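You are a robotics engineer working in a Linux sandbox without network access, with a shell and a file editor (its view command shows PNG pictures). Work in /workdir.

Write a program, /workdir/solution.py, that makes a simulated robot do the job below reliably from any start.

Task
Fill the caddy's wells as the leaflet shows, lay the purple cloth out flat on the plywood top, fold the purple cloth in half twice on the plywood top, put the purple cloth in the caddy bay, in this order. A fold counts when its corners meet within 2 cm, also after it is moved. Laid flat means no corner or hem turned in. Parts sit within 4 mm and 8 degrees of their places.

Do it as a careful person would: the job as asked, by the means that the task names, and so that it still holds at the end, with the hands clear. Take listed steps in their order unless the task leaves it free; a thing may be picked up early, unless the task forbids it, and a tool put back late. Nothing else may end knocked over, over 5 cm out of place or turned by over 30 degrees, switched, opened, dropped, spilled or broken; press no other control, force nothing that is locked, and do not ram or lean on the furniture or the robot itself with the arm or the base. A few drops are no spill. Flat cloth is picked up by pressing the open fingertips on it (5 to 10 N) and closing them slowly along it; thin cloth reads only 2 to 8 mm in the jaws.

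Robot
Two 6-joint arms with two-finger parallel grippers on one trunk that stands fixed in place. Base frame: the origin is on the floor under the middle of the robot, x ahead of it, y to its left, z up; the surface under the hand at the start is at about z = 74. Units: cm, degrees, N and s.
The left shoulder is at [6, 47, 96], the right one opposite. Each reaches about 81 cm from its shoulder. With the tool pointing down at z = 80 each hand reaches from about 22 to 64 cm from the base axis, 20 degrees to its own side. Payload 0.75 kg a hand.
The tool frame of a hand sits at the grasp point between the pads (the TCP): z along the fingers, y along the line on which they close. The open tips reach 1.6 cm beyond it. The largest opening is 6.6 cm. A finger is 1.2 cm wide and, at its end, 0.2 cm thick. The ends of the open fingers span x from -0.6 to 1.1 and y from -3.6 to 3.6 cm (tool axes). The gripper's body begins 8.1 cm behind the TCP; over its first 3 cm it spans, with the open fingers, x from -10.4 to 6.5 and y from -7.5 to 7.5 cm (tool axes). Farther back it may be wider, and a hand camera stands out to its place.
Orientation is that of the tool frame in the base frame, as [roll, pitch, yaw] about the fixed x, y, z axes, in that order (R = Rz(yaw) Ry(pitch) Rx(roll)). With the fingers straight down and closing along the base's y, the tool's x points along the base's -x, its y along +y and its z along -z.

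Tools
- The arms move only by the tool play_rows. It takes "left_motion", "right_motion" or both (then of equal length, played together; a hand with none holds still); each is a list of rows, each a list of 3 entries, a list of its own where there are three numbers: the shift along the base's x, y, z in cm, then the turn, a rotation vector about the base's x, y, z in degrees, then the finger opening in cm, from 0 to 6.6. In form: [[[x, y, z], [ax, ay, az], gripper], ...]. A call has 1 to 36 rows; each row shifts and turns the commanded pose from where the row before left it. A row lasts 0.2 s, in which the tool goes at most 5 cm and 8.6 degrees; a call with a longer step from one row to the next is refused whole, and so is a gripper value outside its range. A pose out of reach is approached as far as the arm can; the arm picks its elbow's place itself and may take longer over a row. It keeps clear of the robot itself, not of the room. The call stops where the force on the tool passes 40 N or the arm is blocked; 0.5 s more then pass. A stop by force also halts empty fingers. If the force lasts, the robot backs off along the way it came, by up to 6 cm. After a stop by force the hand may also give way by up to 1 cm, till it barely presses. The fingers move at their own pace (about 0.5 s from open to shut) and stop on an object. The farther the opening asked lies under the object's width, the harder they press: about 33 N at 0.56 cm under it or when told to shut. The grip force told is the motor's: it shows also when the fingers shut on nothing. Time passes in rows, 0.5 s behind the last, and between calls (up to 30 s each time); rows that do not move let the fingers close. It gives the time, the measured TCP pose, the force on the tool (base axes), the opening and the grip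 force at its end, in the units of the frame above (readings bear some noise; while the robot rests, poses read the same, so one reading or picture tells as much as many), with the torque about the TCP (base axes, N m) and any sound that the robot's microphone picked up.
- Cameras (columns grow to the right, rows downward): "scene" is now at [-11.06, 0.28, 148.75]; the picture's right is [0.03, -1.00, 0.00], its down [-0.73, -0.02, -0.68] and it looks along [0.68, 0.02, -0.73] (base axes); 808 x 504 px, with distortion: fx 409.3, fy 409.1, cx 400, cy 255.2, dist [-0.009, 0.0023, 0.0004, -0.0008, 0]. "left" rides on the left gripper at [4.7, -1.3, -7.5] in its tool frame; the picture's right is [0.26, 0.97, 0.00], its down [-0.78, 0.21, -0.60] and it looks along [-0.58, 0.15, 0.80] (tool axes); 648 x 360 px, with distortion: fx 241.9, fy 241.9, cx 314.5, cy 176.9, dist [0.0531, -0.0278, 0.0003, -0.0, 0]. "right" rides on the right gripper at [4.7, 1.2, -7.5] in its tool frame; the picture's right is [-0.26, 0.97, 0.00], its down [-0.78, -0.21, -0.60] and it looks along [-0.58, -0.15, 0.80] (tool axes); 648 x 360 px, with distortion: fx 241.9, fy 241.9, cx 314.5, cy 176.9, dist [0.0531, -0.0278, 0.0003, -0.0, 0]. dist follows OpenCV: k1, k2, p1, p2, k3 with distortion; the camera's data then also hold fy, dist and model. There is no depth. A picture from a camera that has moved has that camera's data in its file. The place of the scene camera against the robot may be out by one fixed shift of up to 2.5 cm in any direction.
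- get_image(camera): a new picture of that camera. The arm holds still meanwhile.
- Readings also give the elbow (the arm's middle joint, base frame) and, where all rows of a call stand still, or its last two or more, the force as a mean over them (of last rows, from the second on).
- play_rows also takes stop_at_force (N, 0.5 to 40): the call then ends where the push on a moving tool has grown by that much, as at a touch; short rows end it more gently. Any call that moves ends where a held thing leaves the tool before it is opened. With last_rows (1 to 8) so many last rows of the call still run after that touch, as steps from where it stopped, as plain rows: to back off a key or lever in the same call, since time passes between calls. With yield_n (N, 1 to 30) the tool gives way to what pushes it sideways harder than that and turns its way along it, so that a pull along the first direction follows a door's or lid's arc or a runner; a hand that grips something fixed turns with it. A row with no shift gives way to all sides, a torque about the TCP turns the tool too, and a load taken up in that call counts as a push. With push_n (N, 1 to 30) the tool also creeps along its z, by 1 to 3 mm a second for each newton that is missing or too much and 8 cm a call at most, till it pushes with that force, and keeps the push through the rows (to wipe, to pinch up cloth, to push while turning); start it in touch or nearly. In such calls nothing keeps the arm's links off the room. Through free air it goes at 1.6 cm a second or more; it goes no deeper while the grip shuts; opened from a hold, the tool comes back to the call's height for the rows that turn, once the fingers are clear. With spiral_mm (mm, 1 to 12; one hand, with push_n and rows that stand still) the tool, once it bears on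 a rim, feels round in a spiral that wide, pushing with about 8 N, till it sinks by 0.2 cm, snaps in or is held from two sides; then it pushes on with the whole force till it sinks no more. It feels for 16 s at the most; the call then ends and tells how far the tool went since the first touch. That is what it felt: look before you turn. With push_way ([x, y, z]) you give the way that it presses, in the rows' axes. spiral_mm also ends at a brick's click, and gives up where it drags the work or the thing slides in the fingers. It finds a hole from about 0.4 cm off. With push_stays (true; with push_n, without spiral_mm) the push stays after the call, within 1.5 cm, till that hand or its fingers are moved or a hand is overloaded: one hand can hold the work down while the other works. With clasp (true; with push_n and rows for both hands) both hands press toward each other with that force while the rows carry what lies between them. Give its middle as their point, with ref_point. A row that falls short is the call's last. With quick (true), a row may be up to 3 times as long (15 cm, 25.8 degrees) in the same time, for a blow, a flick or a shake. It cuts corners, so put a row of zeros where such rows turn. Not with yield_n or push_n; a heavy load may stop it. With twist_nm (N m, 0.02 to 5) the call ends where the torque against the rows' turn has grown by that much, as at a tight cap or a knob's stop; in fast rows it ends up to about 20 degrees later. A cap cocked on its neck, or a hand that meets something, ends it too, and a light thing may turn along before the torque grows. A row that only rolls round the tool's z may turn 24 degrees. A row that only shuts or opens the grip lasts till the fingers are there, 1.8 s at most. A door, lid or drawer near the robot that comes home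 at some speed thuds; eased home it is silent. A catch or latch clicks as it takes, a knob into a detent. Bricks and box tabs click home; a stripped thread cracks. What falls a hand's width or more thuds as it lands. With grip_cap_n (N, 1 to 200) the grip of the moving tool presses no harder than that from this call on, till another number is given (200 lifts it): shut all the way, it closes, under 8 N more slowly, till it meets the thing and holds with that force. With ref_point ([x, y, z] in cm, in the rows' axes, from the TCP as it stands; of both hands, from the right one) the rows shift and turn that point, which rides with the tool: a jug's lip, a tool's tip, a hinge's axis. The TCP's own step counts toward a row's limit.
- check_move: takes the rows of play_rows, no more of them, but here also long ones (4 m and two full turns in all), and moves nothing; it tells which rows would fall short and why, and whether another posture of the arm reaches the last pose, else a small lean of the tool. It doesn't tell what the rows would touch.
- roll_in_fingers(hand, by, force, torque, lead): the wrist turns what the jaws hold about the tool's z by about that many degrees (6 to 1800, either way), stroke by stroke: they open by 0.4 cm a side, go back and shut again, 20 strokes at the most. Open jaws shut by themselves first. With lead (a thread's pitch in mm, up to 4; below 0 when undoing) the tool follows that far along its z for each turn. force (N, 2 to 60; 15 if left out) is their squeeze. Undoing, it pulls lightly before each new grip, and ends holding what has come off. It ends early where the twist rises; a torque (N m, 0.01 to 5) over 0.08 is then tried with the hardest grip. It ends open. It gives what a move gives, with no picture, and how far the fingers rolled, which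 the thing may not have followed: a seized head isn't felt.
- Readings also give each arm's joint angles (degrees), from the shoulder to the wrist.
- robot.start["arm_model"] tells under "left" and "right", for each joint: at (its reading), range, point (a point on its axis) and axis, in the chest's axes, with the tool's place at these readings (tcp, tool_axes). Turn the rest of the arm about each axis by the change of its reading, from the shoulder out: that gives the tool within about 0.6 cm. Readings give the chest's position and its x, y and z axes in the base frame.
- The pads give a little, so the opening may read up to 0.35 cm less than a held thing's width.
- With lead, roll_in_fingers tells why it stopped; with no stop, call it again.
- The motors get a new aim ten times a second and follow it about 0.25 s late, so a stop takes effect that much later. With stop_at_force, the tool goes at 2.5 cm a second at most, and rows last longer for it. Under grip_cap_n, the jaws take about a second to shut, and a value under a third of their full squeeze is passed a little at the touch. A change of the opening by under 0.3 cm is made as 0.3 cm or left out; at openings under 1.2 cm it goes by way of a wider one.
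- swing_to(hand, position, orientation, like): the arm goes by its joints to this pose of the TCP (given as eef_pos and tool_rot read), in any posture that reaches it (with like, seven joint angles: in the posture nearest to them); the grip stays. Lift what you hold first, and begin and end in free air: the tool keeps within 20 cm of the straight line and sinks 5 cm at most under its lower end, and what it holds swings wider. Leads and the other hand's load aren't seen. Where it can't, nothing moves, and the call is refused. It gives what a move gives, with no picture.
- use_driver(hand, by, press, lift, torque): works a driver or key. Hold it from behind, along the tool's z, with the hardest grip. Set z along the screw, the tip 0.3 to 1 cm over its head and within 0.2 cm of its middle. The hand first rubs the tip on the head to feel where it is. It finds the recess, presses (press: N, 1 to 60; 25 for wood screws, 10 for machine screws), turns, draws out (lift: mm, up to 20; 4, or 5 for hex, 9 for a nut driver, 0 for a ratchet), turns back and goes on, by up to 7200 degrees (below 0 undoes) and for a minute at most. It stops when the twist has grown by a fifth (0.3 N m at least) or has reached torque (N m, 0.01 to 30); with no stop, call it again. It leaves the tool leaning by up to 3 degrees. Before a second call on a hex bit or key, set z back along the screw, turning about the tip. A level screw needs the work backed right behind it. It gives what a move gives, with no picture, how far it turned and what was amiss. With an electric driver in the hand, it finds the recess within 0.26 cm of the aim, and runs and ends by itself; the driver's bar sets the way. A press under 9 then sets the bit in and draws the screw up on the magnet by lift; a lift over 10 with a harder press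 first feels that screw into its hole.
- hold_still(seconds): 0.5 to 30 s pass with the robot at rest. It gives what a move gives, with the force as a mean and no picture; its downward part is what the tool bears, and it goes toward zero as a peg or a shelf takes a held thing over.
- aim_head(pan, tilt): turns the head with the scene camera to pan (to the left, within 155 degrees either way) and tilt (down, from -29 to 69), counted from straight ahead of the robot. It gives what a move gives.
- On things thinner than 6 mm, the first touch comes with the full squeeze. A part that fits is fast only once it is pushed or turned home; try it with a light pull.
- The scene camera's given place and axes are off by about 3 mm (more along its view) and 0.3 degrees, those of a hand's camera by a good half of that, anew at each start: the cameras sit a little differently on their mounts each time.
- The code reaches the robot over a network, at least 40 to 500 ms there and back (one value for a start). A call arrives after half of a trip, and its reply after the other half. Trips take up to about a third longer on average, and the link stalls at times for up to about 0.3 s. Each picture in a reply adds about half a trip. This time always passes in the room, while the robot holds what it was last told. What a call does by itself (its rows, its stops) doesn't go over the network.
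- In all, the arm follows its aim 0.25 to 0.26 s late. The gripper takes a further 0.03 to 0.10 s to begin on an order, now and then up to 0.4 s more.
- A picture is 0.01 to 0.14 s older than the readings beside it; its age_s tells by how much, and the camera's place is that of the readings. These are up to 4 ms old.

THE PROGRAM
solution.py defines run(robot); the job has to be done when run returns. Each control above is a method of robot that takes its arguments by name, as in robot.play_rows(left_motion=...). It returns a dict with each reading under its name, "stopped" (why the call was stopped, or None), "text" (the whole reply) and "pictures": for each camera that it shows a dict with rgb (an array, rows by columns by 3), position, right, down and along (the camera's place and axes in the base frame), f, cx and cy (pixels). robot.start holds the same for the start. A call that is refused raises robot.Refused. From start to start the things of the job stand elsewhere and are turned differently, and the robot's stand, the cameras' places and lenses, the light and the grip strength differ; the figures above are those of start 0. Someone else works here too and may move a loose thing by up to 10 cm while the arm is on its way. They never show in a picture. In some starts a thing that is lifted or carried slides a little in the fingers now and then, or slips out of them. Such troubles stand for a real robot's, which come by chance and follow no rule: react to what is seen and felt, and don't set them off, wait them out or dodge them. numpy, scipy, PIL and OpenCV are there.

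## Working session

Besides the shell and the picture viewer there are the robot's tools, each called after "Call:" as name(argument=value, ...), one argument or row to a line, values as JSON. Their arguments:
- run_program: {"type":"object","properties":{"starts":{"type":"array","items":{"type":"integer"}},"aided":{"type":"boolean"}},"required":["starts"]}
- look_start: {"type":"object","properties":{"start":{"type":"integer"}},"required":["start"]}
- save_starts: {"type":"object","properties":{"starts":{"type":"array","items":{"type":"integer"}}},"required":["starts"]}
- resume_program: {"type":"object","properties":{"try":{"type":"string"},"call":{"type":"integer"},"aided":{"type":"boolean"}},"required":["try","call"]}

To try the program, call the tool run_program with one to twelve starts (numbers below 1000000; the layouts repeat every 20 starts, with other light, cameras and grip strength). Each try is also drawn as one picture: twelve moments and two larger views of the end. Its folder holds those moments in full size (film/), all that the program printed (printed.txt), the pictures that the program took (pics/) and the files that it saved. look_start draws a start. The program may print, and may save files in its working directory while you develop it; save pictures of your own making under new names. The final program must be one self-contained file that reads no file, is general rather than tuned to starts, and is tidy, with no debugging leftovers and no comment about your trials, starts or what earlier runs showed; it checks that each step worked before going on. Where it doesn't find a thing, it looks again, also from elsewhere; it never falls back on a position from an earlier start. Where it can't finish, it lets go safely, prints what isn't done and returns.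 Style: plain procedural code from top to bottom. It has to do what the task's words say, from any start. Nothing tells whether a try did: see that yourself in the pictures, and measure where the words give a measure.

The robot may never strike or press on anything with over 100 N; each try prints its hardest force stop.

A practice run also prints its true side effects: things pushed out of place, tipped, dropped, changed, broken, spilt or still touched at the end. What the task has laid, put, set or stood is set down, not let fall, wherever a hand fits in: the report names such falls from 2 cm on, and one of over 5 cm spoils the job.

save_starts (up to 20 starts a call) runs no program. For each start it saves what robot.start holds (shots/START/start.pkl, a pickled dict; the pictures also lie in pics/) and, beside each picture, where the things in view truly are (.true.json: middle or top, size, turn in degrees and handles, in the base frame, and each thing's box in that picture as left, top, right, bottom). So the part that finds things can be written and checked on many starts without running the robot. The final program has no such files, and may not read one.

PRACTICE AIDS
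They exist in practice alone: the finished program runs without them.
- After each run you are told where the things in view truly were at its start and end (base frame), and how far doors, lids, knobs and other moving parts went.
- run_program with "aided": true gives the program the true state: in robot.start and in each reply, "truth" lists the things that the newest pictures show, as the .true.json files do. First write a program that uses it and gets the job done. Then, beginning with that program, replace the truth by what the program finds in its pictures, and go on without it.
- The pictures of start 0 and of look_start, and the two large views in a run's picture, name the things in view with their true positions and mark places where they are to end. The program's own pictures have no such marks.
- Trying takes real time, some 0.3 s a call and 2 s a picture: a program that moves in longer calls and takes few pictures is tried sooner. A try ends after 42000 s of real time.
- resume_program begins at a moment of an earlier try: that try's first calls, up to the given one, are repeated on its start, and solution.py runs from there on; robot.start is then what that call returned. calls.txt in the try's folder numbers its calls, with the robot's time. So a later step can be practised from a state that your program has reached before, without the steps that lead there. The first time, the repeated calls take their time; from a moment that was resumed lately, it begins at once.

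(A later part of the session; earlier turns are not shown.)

```bash
cd /workdir && cp -r src tmp/src_v23 && cat src/touch.py src/fold.py src/main.py
```

```text
# ------------------------------------------------------ touching the cloth

THINNEST_HOLD, NEAREST_X, SHOVE_OPENING = 0.08, 27.0, 4.0
DOWNWARD = [0, 0, -1]


def fingertips(job, hand):
    pos, rot = tool_pose(job, hand)
    return pos + rot @ TIP


def holds_cloth(job, hands):
    return all(job[hand]["opening"] > THINNEST_HOLD for hand in hands)


def tip_pose(job, xy, height, rot):
    """The pose with the fingertips' lower edge at this height over the top."""
    return at_height(xy, job["table"] + height + 0.5 * abs(rot[2, 0])) - rot @ TIP, rot


def reaching_pose(job, hand, xy, height, rot):
    """The same, with the tool leaning to or from the shoulder as far as the arm's reach demands."""
    axis = np.cross(at_height(unit(xy - SHOULDER[hand][:2]), 0), UP)
    best = (-np.inf,)
    for lean in sorted(range(-30, 88, 3), key=abs):
        pose = tip_pose(job, xy, height, rot_vec(axis * lean) @ rot)
        best = max(best, (joint_margin(joints_at(job, hand, *pose)), pose), key=lambda choice: choice[0])
        if best[0] > 1:
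            break
    return best[1]


def awkwardness(job, hand, pose, opening):
    """Grows as a pose on the top gets near the joints' bounds, or the hand near anything but the cloth."""
    q = joints_at(job, hand, *pose)
    if joint_margin(q) < -2:
        return 200 - joint_margin(q)
    points = pose[0] + hand_points(opening) @ pose[1].T
    body = points[-len(BODY_POINTS):]
    room = min(clearance(job, points).min(), caddy_distance(job, points).min(),
               np.maximum(body[:, 2] - job["table"], -inside_top(job, body)).min() - 1)
    return (0.03 * abs(q[5]) + 15 * max(0, 0.5 - joint_margin(q)) + 60 * max(0, 0.8 - room)
            + 4 * max(0, PLATFORM[1][0] - points[:, 0].min()))


def pinch_rot(job, hand, xy, azimuth, swings=(0,)):
    """The cost and the orientation of the best pinch at xy; it raises a ridge along azimuth, or one of the swings from it."""
    best = (np.inf,)
    for cost, swing, tilt in sorted((0.6 * abs(wrap(swing, 180)) + 0.5 * abs(tilt), swing, tilt)
                                    for swing in swings for tilt in range(-32, 41, 4)):
        if cost < best[0]:
            rot = tool_rot(azimuth + swing, tilt)
            best = min(best, (cost + awkwardness(job, hand, tip_pose(job, xy, 0, rot), FULL_OPEN), rot), key=lambda choice: choice[0])
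    return best


def touch_down(job, poses, opening, tolerance):
    """Lower the open fingertips to just over these poses, again and again until they are true along their line of closing."""
    move_together(job, {hand: [raised(backed(pose, 2), 3)] for hand, pose in poses.items()}, dict.fromkeys(poses, opening), rest=1)
    aims = dict(poses)
    for _ in range(4):
        move_together(job, {hand: [raised(pose, 2), raised(pose, 0.6)] for hand, pose in aims.items()}, step=1.5, rest=2)
        misses = {hand: tool_pose(job, hand)[0] - pose[0] for hand, pose in poses.items()}
        note("touch", [miss.round(2).tolist() for miss in misses.values()])
        if all(abs(misses[hand] @ pose[1][:, 1]) < tolerance and np.linalg.norm(misses[hand][:2]) < 4 * tolerance for hand, pose in poses.items()):
            break
        aims = {hand: (pos - 0.8 * misses[hand] * [1, 1, 0], rot) for hand, (pos, rot) in aims.items()}


def stroke(job, hands, force, goal, drift=(0, 0, 0)):
    """Press the fingertips on the cloth and open or close them slowly along it, while the hand goes on by drift. Gives why it stopped early, or None."""
    opening = job[hands[0]]["grip"]
    grips = np.linspace(opening, goal, 2 + int(abs(opening - goal)))[1:]
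    rows = [(np.array(drift) / len(grips), np.zeros(3), grip) for grip in grips]
    return play_together(job, dict.fromkeys(hands, still_rows(opening, 1 + force // 2) + rows + still_rows(goal, 1)),
                         push_n=force, push_way=DOWNWARD, grip_cap_n=200)


def lift_off(job, poses):
    """A press leaves the hands told to be deeper than they are: raise them to these poses till that has run out."""
    for _ in range(4):
        move_together(job, {hand: [pose] for hand, pose in poses.items()}, step=2.5, rest=2)
        low = max(pose[0][2] - tool_pose(job, hand)[0][2] for hand, pose in poses.items())
        note("lifted", [(tool_pose(job, hand)[0] - pose[0]).round(1).tolist() for hand, pose in poses.items()])
        resync(job, poses)
        if low < 0.7:
            break


def gather(job, hands, force):
    """Pinch up the cloth between the open fingertips. Gives whether they hold it."""
    if stroke(job, hands, force, 0.0):
        play_together(job, dict.fromkeys(hands, still_rows(0, 2)))
    note("gathered", [(fingertips(job, h).round(2).tolist(), job[h]["opening"], job[h]["force"].tolist()) for h in hands])
    return holds_cloth(job, hands)


def carry(job, paths, **options):
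    """Move hands that hold the cloth, going on where only a part of it has slid out. Gives whether they still hold it."""
    for _ in range(4):
        if not move_together(job, paths, **options) or not holds_cloth(job, paths):
            break
        hand = next(iter(paths))
        places = np.array([pos for pos, _ in paths[hand]])
        far = np.linalg.norm(places - tool_pose(job, hand)[0], axis=1)
        near = int(np.argmin(far))
        passed = near + 1 < len(far) and far[near + 1] < np.linalg.norm(places[near + 1] - places[near])
        paths = {hand: path[near + passed:] for hand, path in paths.items()}
    note("carried", [(fingertips(job, h).round(1).tolist(), job[h]["opening"]) for h in paths])
    return holds_cloth(job, paths)


def let_go(job, hands, way, opening):
    """Open the fingers a little and draw them off the cloth, upward and along way."""
    play_together(job, {hand: still_rows(opening, 2) for hand in hands})
    poses = {hand: aimed_pose(job, hand) for hand in hands}
    paths = {hand: [reaching_pose(job, hand, (pos + rot @ TIP)[:2] + way * far, (pos + rot @ TIP)[2] - job["table"] + high, rot)
                    for far, high in ((0.5, 2.2), (1.5, 5), (1.5, 10))] for hand, (pos, rot) in poses.items()}
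    if move_together(job, paths, step=2.5):
        move_together(job, {hand: path[-1:] for hand, path in paths.items()}, step=2.5)


def slide(job, start, end, hand="left", height=0.1):
    """Press a hand's shut fingers on the cloth at start, where it is this high, and draw it along to end."""
    places = np.linspace(start, end, 4)
    paths = [[reaching_pose(job, hand, xy, height, tool_rot(azimuth)) for xy in places] for azimuth in range(-120, 121, 30)]
    path = min(paths, key=lambda poses: sum(awkwardness(job, hand, pose, 0) for pose in poses))
    cross_to(job, hand, reaching_pose(job, hand, start, height + 7, path[0][1]), 0)
    move(job, hand, [raised(path[0], 2.5), path[0]], step=2.5)
    move(job, hand, [path[0]] * 2 + path, step=2.8, rest=1, push_n=6, push_way=DOWNWARD)
    note("slid", fingertips(job, hand) - at_height(end, job["table"]))
    pos, rot = aimed_pose(job, hand)
    move(job, hand, [reaching_pose(job, hand, (pos + rot @ TIP)[:2], height + higher, rot) for higher in (3, 9)])


def shove(job, start, yaw, swing, end, back=0.0):
    """Press the left hand's open fingertips on the cloth at start, turn it by swing and push it to end, and then back by so much."""
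    azimuths = [yaw + 90 + flip + np.linspace(0, swing, 2 + int(abs(swing) / 40)) for flip in (0, -180)]
    paths = [[tip_pose(job, start, 0.3, tool_rot(azimuth)) for azimuth in turn] + [tip_pose(job, end, 0.3, tool_rot(turn[-1]))]
             for turn in azimuths]
    path = min(paths, key=lambda poses: sum(awkwardness(job, "left", pose, SHOVE_OPENING) for pose in poses))
    pressing = {"step": 2.2, "turn": 8.3, "rest": 2, "push_n": 12, "push_way": DOWNWARD}
    cross_to(job, "left", raised(path[0], 6), SHOVE_OPENING)
    move(job, "left", [raised(path[0], 2.5), path[0]], step=2.5, rest=1)
    goal = fingertips(job, "left")[:2] + end - start
    move(job, "left", [path[0]] * 3 + path, **pressing)
    short = at_height(goal - fingertips(job, "left")[:2], 0)
    if abs(short[1]) > 0.2:
        pos, rot = aimed_pose(job, "left")
        move(job, "left", [(pos + short, rot)], **pressing)
    note("shoved", short, goal - fingertips(job, "left")[:2], vec_rot(tool_pose(job, "left")[1] @ path[-1][1].T))
    if back:
        _flaps(job, "over", ["left"], 0, True)  # DEV
        pos, rot = aimed_pose(job, "left")
        move(job, "left", [(pos - [0, back, 0], rot)], **pressing)
    pose = aimed_pose(job, "left")
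    move(job, "left", [raised(pose, 3), raised(pose, 9)], rest=2)
    resync(job, ["left"])


# --------------------------------------------------------- folding the cloth

# A cloth pinched on its line of symmetry hangs folded in half, and stays so when it is drawn out along the top.
SIDES = {"left": 1, "right": -1}
# The way of the fingertips in such a lay: how far short of its end, and how high.
LAYING = ((23.5, 16.6), (22.5, 14.3), (13, 11.6), (8, 7.6), (3.2, 3.5), (1.2, 1.9), (0, 0.9))
# A narrow pinch raises a single sharp ridge. A pressing hand tips forward, so the pinch is set a little beyond the middle.
PINCH_OPENING, PINCH_LEAD = 4.1, 0.15


def hem_pinches(job, middle, yaw):
    """For each hand the cost and the orientation of a pinch at the middle of the hem on its side."""
    return {hand: pinch_rot(job, hand, middle + direction(yaw + 90) * side * (HALF - 1.5), yaw + 90, (0, -8, 8, -16))
            for hand, side in SIDES.items()}


def place_cost(job, middle, yaw):
    corners = np.c_[box_corners(middle, yaw, (CLOTH_SIDE, CLOTH_SIDE)), [job["table"]] * 4]
    hem = np.linspace(corners[2], corners[3], 12)
    return (sum(cost for cost, _ in hem_pinches(job, middle, yaw).values()) + 0.3 * abs(yaw)
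            + 3 * max(0, near_edge(job) - corners[:, 0].min()) ** 2 + 0.5 * max(0, job["top"][:, 0].min() + 1 - corners[:, 0].min())
            + 20 * max(0, 1 - caddy_distance(job, hem).min()))


def folding_place(job):
    """The middle and yaw at which the flat cloth is best reached by both hands, with a little room for error, and its cost."""
    first = np.array([near_edge(job) - 1, caddy_point(job["caddy"], 0, CADDY_HALF[1], 0)[1]]) + HALF
    costs = {(x, y): place_cost(job, first + (x, y), 0) for x in range(-1, 11) for y in range(1, 8)}
    spots = [(np.mean([costs[x + dx, y + dy] for dx in (-1, 0, 1) for dy in (-1, 0, 1)]), x, y) for x in range(10) for y in range(2, 7)]
    _, x, y = min(spots)
    return first + (x, y), 0.0, costs[x, y]


def hem_middle(job, hand, middle, yaw, rot):
    """The place for this hand's pinch, between the near and the far hem as its own camera sees them; None if it doesn't."""
    side = SIDES[hand]
    outline, seen, _ = close_outline(job, hand, middle + direction(yaw + 90) * (1.5 + side * 11.5), 28, rot)
    points = turned(outline[seen] - middle, -yaw)
    near, far = (edge_along(points, 0, end * (HALF - 0.3), side * 12, 16) for end in (-1, 1))
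    hems = np.array([edge_along(points, 1, side * HALF, end * 6, 6) for end in (-1, 1)])
    note("hem", hand, near, far, hems, "width", far - near)
    if not (np.isfinite(far - near) and np.isfinite(hems).any()):
        return None
    return middle + turned([(near + far) / 2 + PINCH_LEAD, np.nanmean(hems) - side * (1.2 + 1.2 * abs(rot[2, 0]))], yaw)


def pinch_hems(job, middle, yaw, rots):
    """Pinch the middles of the left and the right hem. Gives the two places, or None."""
    spots = {hand: hem_middle(job, hand, middle, yaw, rots[hand]) for hand in ("right", "left")}
    if any(spot is None for spot in spots.values()):
        return None
    _spots(job, spots)  # DEV
    empty, places = list(HANDS), {}
    for force in (10, 16):
        touch_down(job, {hand: tip_pose(job, spots[hand], 0, rots[hand]) for hand in empty}, PINCH_OPENING, 0.12)
        gather(job, empty, force)
        _flaps(job, "gathered 1", HANDS, yaw)  # DEV
        places |= {hand: (spots[hand] + fingertips(job, hand)[:2]) / 2 for hand in empty}
        lift_off(job, {hand: tip_pose(job, places[hand], 1.5, rots[hand]) for hand in empty})
        _flaps(job, "tent 1", HANDS, yaw)  # DEV
        empty = [hand for hand in HANDS if not holds_cloth(job, [hand])]
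        if not empty:
            return places
    let_go(job, HANDS, np.zeros(2), FULL_OPEN)
    return None


def fold_once(job, middle, yaw):
    """Fold the flat cloth in half with both hands. Gives whether they held it to the end."""
    rots = {hand: rot for hand, (_, rot) in hem_pinches(job, middle, yaw).items()}
    park(job, "left")
    spots = pinch_hems(job, middle, yaw, rots)
    held = spots is not None
    if held:
        line = spots["left"] - spots["right"]
        centre, half = (spots["left"] + spots["right"]) / 2, np.linalg.norm(line) / 2 + 0.15
        end = np.array([max(NEAREST_X + 1.5 + abs(rots["right"][2, 0]), near_edge(job) + 1.5), centre[1] + 1])
        stops = [(centre, heading(line), LAYING[0][1])] + [(end + [short, 0], 90, height) for short, height in LAYING]
        paths = {hand: [reaching_pose(job, hand, xy + side * half * direction(along), height, rot_z(along - heading(line)) @ rots[hand])
                        for xy, along, height in stops] for hand, side in SIDES.items()}
        held = carry(job, {hand: path[:3] for hand, path in paths.items()}, step=2.8, rest=1)
        _flaps(job, "hang 1", HANDS, 0)  # DEV
        held = held and carry(job, {hand: path[3:] for hand, path in paths.items()}, step=2.2, rest=1)
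        _flaps(job, "laid 1", HANDS, 0)  # DEV
        let_go(job, HANDS, 0.8 * direction(180), 2.0)
    park(job, "right")
    return held


# ------------------------------------------------------------ the whole job


def measures(box, least, most):
    note("measures", box and box[2])
    return box is not None and np.all(box[2] > least) and np.all(box[2] < most)


def fold_twice(job, middle, yaw):
    """Fold the flat cloth in half and, if its layers have come out even, once more. Gives its box then, or None."""
    _gaps(job, "flat")  # DEV
    strip = box_on_top(job) if fold_once(job, middle, yaw) else None
    _gaps(job, "fold1")  # DEV
    if strip: note('STRIP', box_from_above(job, strip)[0])  # DEV
    box = fold_again(job, strip) if measures(strip, (13.3, 28.3), (16.3, 31.2)) else None
    box = box and measured_box(job, box)[0]
    _gaps(job, "fold2")  # DEV
    return box


def fold_and_stow(job):
    """Lay the cloth flat, fold it and put it in the bay, beginning anew where a step goes wrong. Gives what isn't done."""
    undone, box = "the cloth is not laid flat, folded and put in the bay", None
    for _ in range(6):
        park(job, "left")
        track_caddy(job, scene_look(job))
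        quarters = 0
        if not measures(box, 12.5, 17.5):
            flat = lay_flat(job, folding_place(job))
            note("FLAT", flat)
            if flat is None:
                break
            undone, box, quarters = "the cloth is not folded and put in the bay", fold_twice(job, *flat), 2
        if measures(box, 12.5, 17.5):
            if put_in_bay(job, box, quarters):
                if not settle_in_bay(job, box[2]):
                    return "the folded cloth doesn't lie well in the bay"
                return None if measures(box, 13.3, 16.3) else "the corners of the cloth in the bay may not meet"
            undone, box = "the folded cloth is not in the bay", box_on_top(job)
    return undone


def do_job(job):
    """Gives what isn't done, or None."""
    move_together(job, {hand: [(PARK[hand], tool_rot(0))] for hand in HANDS}, step=4.8, turn=8)
    if not find_caddy(job):
        return "nothing is done, for the caddy wasn't found"
    if job["robot"].truth: _shift(job)  # DEV
    for hand in HANDS:
        if not any(calibrate(job, hand) for _ in range(2)):
            return f"nothing is done, for the {hand} hand couldn't see the caddy"
        park(job, hand)
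    if job["v"]["skip"]: job["seated"] = set(PARTS)  # DEV
    if not fill_wells(job):
        return "the cloth is untouched, and these parts are not in their wells: " + ", ".join(sorted(set(PARTS) - job["seated"]))
    park(job, "right")
    return fold_and_stow(job)


def run(robot):
    robot = _Spy(robot)  # DEV
    job = new_job(robot)
    job["v"] = _variant(job)  # DEV
    try:
        undone = do_job(job)
        for hand in HANDS:
            park(job, hand)
    except robot.Refused as refusal:
        undone = f"the job was broken off, for a move was refused ({refusal})"
    print("Not done: " + undone if undone else "Done.")
    note("END", undone); _gaps(job, "end")
```

```bash
cd /workdir && cat src/packet.py src/dev.py; cat exp_k10.py exp_k8.py mk.sh
```

```text
# -------------------------------------- the second fold, and into the bay

# All layers of a folded cloth are held only by their faces, where they stand out over the top's left edge.
STRIP_OVERHANG, PACKET_OVERHANG, JAWS_OUT, FACE_LEAN, FACE_OPENING = 2.0, 2.15, 0.25, 75, 6.0
# The upper half is laid so much longer than the lower, for it creeps back when the cloth is carried.
UPPER_LEAD = 0.7
# A fresh fold stands up in a loop. Fingers that press this far from the packet's middle keep clear of it.
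CLEAR_OF_LOOP = (1, -2)
# The way of the fingertips in the second fold: as shares of their reach from its line, along and up, and the tool's lean.
TURNING = ((0.8, 0.27, 50), (0.5, 0.55, 25), (0.0, 0.82, -5), (-0.5, 0.62, -35), (-0.88, 0.28, -45))
# How far right of the bay's middle the folded cloth's edge is seen when it lies in the middle.
SEEN_IN_BAY = 8.65


def folded_box(outline):
    """Middle, yaw (within 45 degrees) and the sides along x and y of the rectangle that fits the outline."""
    yaw = wrap(cv2.minAreaRect(outline.astype(np.float32))[2], 90)
    low, high = np.percentile(turned(outline, -yaw), [4, 96], axis=0)
    return turned((low + high) / 2, yaw), yaw, high - low


def fitted_box(points, box):
    """The box made to fit these points of its rim; a side that they don't show stays where it is."""
    middle, yaw, size = box

    def misses(values, scale):
        local = turned(points - middle, -yaw - values[4])
        gaps = np.c_[values[:2] - local, local - values[2:4]]
        ranked = np.sort(gaps, 1)
        return np.r_[ranked[:, 3] * (ranked[:, 2] < -1.0), 0.3 * scale * (values - np.r_[-size / 2, size / 2, 0])]

    values = np.r_[-size / 2, size / 2, 0]
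    for scale in (1.0, 0.3):
        values = least_squares(misses, values, args=(scale,), loss="cauchy", f_scale=scale).x
    return middle + turned((values[:2] + values[2:4]) / 2, yaw + values[4]), yaw + values[4], values[2:4] - values[:2]


def box_from_above(job, box, azimuth=0):
    """The box of the folded cloth as the left hand's camera sees it, or None; and the picture. Of a strip it sees the open side."""
    outline, seen, cam = close_outline(job, "left", box[0] + [5.0 if box[2][1] > 22 else -0.5, 0], 33, tool_rot(azimuth))
    if seen.sum() < 60:
        return None, cam
    if seen.mean() > 0.9:
        box = folded_box(outline)
    box = fitted_box(outline[seen], box)
    note("box", box, seen.mean())
    return box, cam


def box_on_top(job):
    """The box of the folded cloth as the head sees it, or None."""
    outline = look_at_cloth(job)
    return None if outline is None else folded_box(outline)


def measured_box(job, expected):
    """The box from above and the picture; where the cloth doesn't lie as expected, the head looks for it first."""
    box, cam = box_from_above(job, expected)
    if box is None or np.abs(box[2] - expected[2]).max() > 2 or np.linalg.norm(box[0] - expected[0]) > 4:
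        box = box_on_top(job)
        note("LOOK AGAIN", expected, box)
        if box is not None:
            box, cam = box_from_above(job, box)
    return box, cam


def edge_place(job, box):
    """The place on the top's left edge where the folded cloth is pushed over it."""
    x = max(box[0][0], 35.0, near_edge(job) + 10)
    return np.array([x, left_edge(job, x)])


def hang_over_edge(job, box, quarters, overhang):
    """Turn the folded cloth by so many quarter turns and push its left end over the top's edge. Gives its box there and the edge's y, or None."""
    length, (x, edge) = box[2][1], edge_place(job, box)
    for count in range(-quarters, 4):
        (middle, yaw, size), turns_left = box, max(-count, 0)
        swing, end = 100 * (turns_left > 0), np.array([x, edge + overhang - 7 - 6 * turns_left])
        press = np.array(CLEAR_OF_LOOP) if turns_left == 2 else turned([0, length / 2 - 7], swing)
        shove(job, middle + turned(press, yaw), yaw, swing - yaw, end)
        box, cam = measured_box(job, (end - turned(press, swing), 0.0, size))
        if box is None or abs(box[2][1] - length) > 4:
            return None
        middle, yaw, size = box
        if turns_left:
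            _gaps(job, "turned")  # DEV
            continue
        box = (middle + turned([0, (length - size[1]) / 2], yaw), yaw, np.array([size[0], length]))
        edge = edge_in_hand(job, cam, middle[0], 9.5)
        note("overhang", box[0][1] + length / 2 - edge, yaw, "seen", middle[1] + size[1] / 2 - edge); _gaps(job, "shoved")
        if abs(box[0][1] + length / 2 - edge - overhang) < 0.37 + 0.11 * count and abs(yaw) < 4 + count:
            return box, edge
    return None


def face_pose(job, xy, height, yaw, lean, slant):
    """The pose with the fingertips at this place, pointing down and to the right by lean and away from the robot by slant."""
    rot = rot_z(yaw) @ rot_x(-lean) @ tool_rot(0, slant)
    return at_height(xy, job["table"] + height) - rot @ TIP, rot


def below_rim(job, spot, gap, height, yaw, lean, slant):
    """The pose with the lower of the open fingertips this far outside the top's edge, and this high."""
    pos, rot = face_pose(job, spot + [0, gap + 0.5 * abs(math.sin(math.radians(slant)))], height, yaw, lean, slant)
    return pos - rot[:, 1] * FACE_OPENING / 2, rot


def grip_faces(job, spot, *attitude):
    """Shut the left hand on the cloth that stands out at this spot of the edge, the lower finger rising along the top's side."""
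    cross_to(job, "left", below_rim(job, spot, 4, 2.5, *attitude), FACE_OPENING)
    move(job, "left", [below_rim(job, spot, 4, -2.3, *attitude)], step=2.5)
    arrive(job, {"left": below_rim(job, spot, 1.2, -2.3, *attitude)}, 0.25, 2, step=1.5)
    low = below_rim(job, spot, JAWS_OUT, -1.9, *attitude)
    move(job, "left", [low], step=0.6, rest=1)
    _flaps(job, "open", ["left"], attitude[0], True)  # DEV
    drift = face_pose(job, spot - [0, 0.1], 0.45, *attitude)[0] - low[0]
    play(job, "left", [(drift / 5, np.zeros(3), grip) for grip in (5.0, 4.0, 3.0, 2.0, 1.0)] + still_rows(0, 2), grip_cap_n=200)
    _flaps(job, "shut", ["left"], attitude[0], True)  # DEV
    return THINNEST_HOLD < job["left"]["opening"] < 2.0


def easiest(job, choices, poses_of):
    """The choice whose poses are least awkward for the left hand; each choice begins with its own cost."""
    costs = [choice[0] + sum(max(awkwardness(job, "left", pose, 1.0) - 5, 0) for pose in poses_of(*choice[1:])) for choice in choices]
    note("easiest", min(costs), choices[int(np.argmin(costs))])
    return choices[int(np.argmin(costs))][1:]


def release_faces(job, way):
    """Open the fingers a little and draw them off the cloth along way, level at first."""
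    set_grip(job, "left", job["left"]["opening"] + 1.3)
    pose = aimed_pose(job, "left")
    move(job, "left", [(pose[0] + at_height(way * far, high), pose[1]) for far, high in ((1.5, 0.5), (3.0, 2.5), (3.0, 8))], step=1.5)


def take_by_faces(job, box, quarters, overhang, across, slants):
    """Push the folded cloth over the edge and grip it there, so far across from its middle line. Gives its box and the hand's slant, or None."""
    for turns in (quarters, 0, 0):
        placed = hang_over_edge(job, box, turns, overhang)
        if placed is None:
            return None
        box, edge = placed
        along, line = direction(box[1] + 90), box[0] + turned([across, 0], box[1])
        spot = line + along * (edge - line[1]) / along[1]
        choices = [(0.3 * abs(lean - FACE_LEAN) + 0.1 * slant, lean, slant) for lean in range(45, 81, 5) for slant in slants]
        lean, slant = easiest(job, choices, lambda lean, slant: [below_rim(job, spot, 4, -2.3, box[1], lean, slant)])
        if grip_faces(job, spot, box[1], lean, slant):
            return box, slant
        release_faces(job, along)
    return None


def resting_corner(job, middle, yaw):
    """Where the head sees the far corner of the strip's right end, in the strip's axes."""
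    outline = outline_of(scene_look(job), job["table"] + 0.2)
    points = np.zeros((0, 2)) if outline is None else turned(outline - middle, -yaw)
    return np.array([edge_along(points, 0, HALF / 2, 4 - HALF, 3), edge_along(points, 1, -HALF, 3.5, 3)])


def fold_again(job, box):
    """Turn the strip's left half over onto its right half. Gives the box where it should then lie, or None."""
    taken = take_by_faces(job, box, 0, STRIP_OVERHANG, 2.0, (0, 10, 20))
    if taken is None:
        return None
    (middle, yaw, size), slant = taken
    along, tips = direction(yaw + 90), fingertips(job, "left")[:2]
    reach = (tips - middle) @ along
    line, corner = tips - reach * along, resting_corner(job, middle, yaw)
    arc = [face_pose(job, line + along * far * reach, high * reach, yaw, lean, slant) for far, high, lean in TURNING]
    carry(job, {"left": arc[:3]}, step=2.2, rest=1)
    drift = turned(np.nan_to_num(resting_corner(job, middle, yaw) - corner), yaw)
    note("DRIFT", drift); _flaps(job, "arc 2", ["left"], yaw)
    held = carry(job, {"left": [(pos + at_height(drift, 0), rot) for pos, rot in arc[3:]]}, step=2.2)
    arrive(job, {"left": face_pose(job, line + drift - along * (reach + UPPER_LEAD), 1.5, yaw, TURNING[-1][2], slant)}, 0.25, 2, step=1.5)
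    _flaps(job, "laid 2", ["left"], yaw, True)  # DEV
    release_faces(job, -along)
    return (middle + drift - along * HALF / 2, yaw, np.array([size[0], HALF])) if held else None


def bay_middle(job):
    return caddy_point(job["caddy"], (BAY_END + WALL - CADDY_HALF[0]) / 2, 0, 0)[:2]


def leaning_pose(job, xy, height, yaw, lean, slant):
    """A face pose that leans more where the arm's reach demands it."""
    poses = [face_pose(job, xy, height, yaw, more, slant) for more in range(lean, 88, 3)]
    return max(poses, key=lambda pose: min(joint_margin(joints_at(job, "left", *pose)), 1))


def bay_path(job, grip, short, slant):
    """The poses in which the hanging cloth is set down at the bay's right side and laid back; grip is where it is held, from its middle."""
    yaw, hanging = job["caddy"]["yaw"], HALF / 2 + grip[1] - 0.5
    end = bay_middle(job) + turned(grip + [0, short - 1.0], yaw)
    stops = ((12, hanging + 5.5, 12), (12, hanging + 1.2, 12), (7, hanging - 1.5, 20), (3.5, hanging - 4.5, 28), (1, 4.5 + 0.3 * short, 36), (0, 2.0 + 0.5 * short, 42))
    return [leaning_pose(job, end - direction(yaw + 90) * far, high, yaw, lean, slant) for far, high, lean in stops]


def put_in_bay(job, box, quarters):
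    """Take the folded cloth by its open end, so many quarter turns from the left, and lay it in the bay. Gives whether the hand held it."""
    overhang, across = PACKET_OVERHANG, -1.8
    spot, grip = edge_place(job, box) + [across, 0], np.array([across, box[2][1] / 2 - overhang])
    choices = [(0.1 * abs(slant) + 3 * short + 0.1 * math.degrees(math.asin(-bay_path(job, grip, short, slant)[1][1][1, 2])), short, slant)
               for short in (0, 1, 2, 3) for slant in range(-20, 41, 10)]
    short, slant = easiest(job, choices, lambda *choice: bay_path(job, grip, *choice) + [below_rim(job, spot, 4, -2.3, 0, 50, choice[1])])
    taken = take_by_faces(job, box, quarters, overhang, across, [slant])
    if taken is None:
        return False
    (middle, yaw, _), _ = taken
    along, spot = direction(yaw + 90), fingertips(job, "left")[:2]
    note("grip", grip, turned(spot - middle, -yaw), short, slant)
    track_caddy(job, scene_look(job))
    path = [face_pose(job, spot - along * far, high, yaw, lean, slant) for far, high, lean in ((1.75, 5, 45), (6, 11.5, 22), (12, 18, 12))]
    laying = bay_path(job, turned(spot - middle, -yaw), short, slant)
    halfway = leaning_pose(job, np.mean([path[-1][0], laying[0][0]], 0)[:2], 18, yaw, 12, slant)
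    held = carry(job, {"left": path + [halfway, laying[0]]}, step=3, rest=2)
    _flaps(job, "hung 3", ["left"], 0, True)  # DEV
    held = held and carry(job, {"left": laying[1:3]}, step=1.4, rest=1)
    _flaps(job, "landed 3", ["left"], 0, True)  # DEV
    held = held and carry(job, {"left": laying[3:]}, step=1.6, rest=2)
    _flaps(job, "laid 3", ["left"], 0, True)  # DEV
    release_faces(job, 0.6 * along)
    return held


def settle_in_bay(job, size):
    """Draw the folded cloth off the bay's left wall if it lies on that. Gives whether it then lies in the bay."""
    for tries_left in (2, 1, 0):
        box, _ = box_from_above(job, (bay_middle(job), job["caddy"]["yaw"], size), -90)
        if box is None:
            return False
        right = box[0] - turned([0, box[2][1] / 2], box[1])
        offset = turned(right - bay_middle(job), -job["caddy"]["yaw"]) + [0, SEEN_IN_BAY]
        note("in bay", offset, box); _gaps(job, "bay")
        if not (tries_left and 1.2 < offset[1] < 8):
            break
        park(job, "left")
        way = direction(job["caddy"]["yaw"] - 90)
        slide(job, right - 2.5 * way, right + (offset[1] - 2.5) * way, "right", 1.3)
        park(job, "right")
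    return np.abs(offset).max() < 2.3 and box[2].max() < 18.5


# DEV-ONLY
import pickle as _pickle, time as _time
_REC = []
_T0 = _time.time()
_LOG = [None]
DEV_LIMIT = 380


def note(*a):
    if _LOG[0] is None:
        _LOG[0] = open('log.txt', 'a')
    t = _REC[-1]['t'] if _REC else 0
    print('[%d %.0f %.0f]' % (len([r for r in _REC if r['name'] != 'start']), t, _time.time() - _T0),
          *[np.round(x, 2).tolist() if isinstance(x, (np.ndarray, float, np.floating)) else x for x in a], file=_LOG[0], flush=True)


class _Spy:
    def __init__(self, robot):
        self._r = robot
        self.start = robot.start
        self.Refused = robot.Refused
        self.truth = {}
        self._f = open('rec.pkl', 'wb')
        self._keep('start', {}, robot.start)

    def _keep(self, name, k, r):
        d = {a: b for a, b in r.items() if a != 'pictures'}
        d['pictures'] = {c: {a: b for a, b in p.items() if a != 'rgb'} for c, p in (r.get('pictures') or {}).items()}
        rec = dict(name=name, args=k, reply=d, t=r.get('t', _REC[-1]['t'] if _REC else 0), real=_time.time() - _T0)
        for t in r.get('truth') or []:
            self.truth[t['name']] = t
        _REC.append(rec)
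        _pickle.dump(rec, self._f)
        self._f.flush()

    def __getattr__(self, name):
        fn = getattr(self._r, name)

        def call(**k):
            r = fn(**k)
            self._keep(name, k, r)
            return r
        return call


_NAMES = {'tin': 'wax tin', 'blue': 'pocket lube can', 'green': 'tyre sealant bottle', 'red': 'chrome polish bottle', 'teal': 'visor spray bottle', 'orange': 'touch-up paint bottle', 'white': 'spare bulb case'}


def _shift(job):
    if 'shift' not in job:
        T = job['robot'].truth
        if 'care kit caddy' not in T: return np.zeros(3)
        job['shift'] = job['caddy']['pos'] - at_height(T['care kit caddy']['centre'], 74)
    return job['shift']


def part_error(job, name, pos, rot):
    t = job['robot'].truth.get(_NAMES[name])
    if not t: return None
    return (pos + rot[:, 2] * PARTS[name][-1][2] / 2 - _shift(job) - t['centre']).round(2).tolist(), t['tilt'], round(wrap(heading(rot[:, 0]) - t['yaw'] - 90, part_symmetry(name) or 1e-3))


def well_error(job, name):
    T = job['robot'].truth
    if _NAMES[name] not in T or 'care kit caddy' not in T: return None
    t, c = T[_NAMES[name]], T['care kit caddy']
    local = rot_z(-c['yaw'] - 90) @ (np.array(t['centre']) - c['centre']) - [*WELLS[name][0], PARTS[name][-1][2] / 2 - 1.1]
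    return local.round(2).tolist(), t['tilt'], round(wrap(t['yaw'] - c['yaw'], part_symmetry(name) or 1e-3)), 'caddy', c['centre'][:2], c['yaw']


_LAYOUTS = {0: [45.9, 27.6], 1: [45.6, 29.3], 2: [45.5, 37.0], 3: [39.1, 26.7], 4: [45.1, 33.6], 5: [37.9, 32.3], 6: [42.4, 11.0], 7: [36.8, 22.0], 8: [52.5, 27.5], 9: [46.6, 23.2], 10: [47.3, 30.5], 11: [46.6, 36.1], 12: [46.9, 21.9], 13: [53.2, 22.3], 14: [48.6, 28.3], 15: [36.0, 13.9], 16: [48.1, 30.4], 17: [47.9, 20.8], 18: [43.3, 26.2], 19: [51.8, 28.7]}


def _layout(job):
    t = job['robot'].truth.get('purple cloth')
    return min(_LAYOUTS, key=lambda k: np.linalg.norm(np.subtract(_LAYOUTS[k], t['centre'][:2]))) if t else 0


def _corners(job):
    t = job['robot'].truth.get('purple cloth')
    return None if not t else np.array(t['own_corners']) + _shift(job)


def _see(job, share, span, idle):
    c = _corners(job)
    if c is None: return note('SEE', share, span, idle)
    t = job['robot'].truth['purple cloth']
    note('SEE', share, span, idle, 'open', t['lies_open'], 'top', t['top_z'], c.round(1), 'sides', np.linalg.norm(c - np.roll(c, 1, 0), axis=1).round(1))


def _spots(job, spots):
    c = _corners(job)
    if c is None: return
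    for h, s in spots.items():
        d = np.linalg.norm(c[:, :2] - s, axis=1)
        note('SPOT', h, s, 'to corners', d.round(2))


def _gaps(job, tag):
    c = _corners(job)
    if c is None: return
    note('GAPS', tag, [round(float(np.linalg.norm(c[i] - c[j])), 1) for i, j in ((0, 1), (2, 3), (0, 3), (1, 2), (0, 2), (1, 3))], c.round(1), 'top', job['robot'].truth['purple cloth']['top_z'])


def _peek(job, tag, hands=()):
    for h in hands: hand_look(job, h)
    scene_look(job)
    _gaps(job, tag)
    note('PEEK', tag, [(h, fingertips(job, h).round(1).tolist(), job[h]['opening']) for h in HANDS])


def _closeups(job, hand, xy, yaw, tag):
    rot = pinch_rot(job, hand, xy, yaw, range(0, 360, 15))[1]
    close_outline(job, hand, xy, 22, rot)
    _gaps(job, tag)


def _flaps(job, tag, hands, yaw, look=False):
    if look:
        for h in hands: hand_look(job, h)
        scene_look(job)
    c = _corners(job)
    if c is None: return
    for h in hands:
        tip = fingertips(job, h)
        local = np.c_[turned(c[:, :2] - tip[:2], -yaw), c[:, 2] - 74.1]
        near = np.argsort(np.linalg.norm(local[:, :2], axis=1))[:2] if len(hands) > 1 else range(4)
        note('FLAPS', tag, h, 'tip', tip.round(1), 'hold', job[h]['opening'], ' '.join('%s%s' % ('ABCD'[k], local[k].round(1).tolist()) for k in sorted(near)), 'top', job['robot'].truth['purple cloth']['top_z'])


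def _corner_truth(job, xy):
    c = _corners(job)
    if c is None: return
    k = np.argmin(np.linalg.norm(c[:, :2] - xy, axis=1))
    note('   true', 'ABCD'[k], 'off %.2f high %.1f' % (np.linalg.norm(c[k, :2] - xy), c[k, 2] - 74.1), c[k, :2] - xy)


def _curling(job, edge):
    hand_look(job, 'left')
    c = _corners(job)
    pos, rot = tool_pose(job, 'left')
    outer = pos + rot @ (TIP + [0, job['left']['opening'] / 2, 0])
    note('CURLING outer', outer - [0, edge, 74], 'force', job['left']['force'], 'corner', c is not None and c[np.argmax(c[:, 1])] - [outer[0], edge, 74.1],
         'edge err', job['robot'].truth and edge - _shift(job)[1] - job['robot'].truth.get('plywood top', {'top': [0, np.nan]})['top'][1] - 65)


def _numbered(job):
    c = _corners(job)
    if c is None: return
    ways = np.degrees(np.arctan2(*(c - c.mean(0))[:, 1::-1].T))
    note('   numbered', ''.join('ABCD'[np.argmin(np.abs(wrap(ways - job['facing'] - 90 * k)))] for k in range(4)))


DEV_LIMIT = 1700


def _variant(job):
    note('LAYOUT', _layout(job))
    return dict(skip=True)


DEV_LIMIT = 1700


def _variant(job):
    note('LAYOUT', _layout(job))
    return dict(skip=False)
#!/bin/sh
# mk.sh exp.py : dev build
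cd /workdir
cat $(for m in $(cat src/ORDER); do echo src/$m.py; done) src/dev.py "$@" > solution.py && python3 -m py_compile solution.py && wc -l solution.py
```

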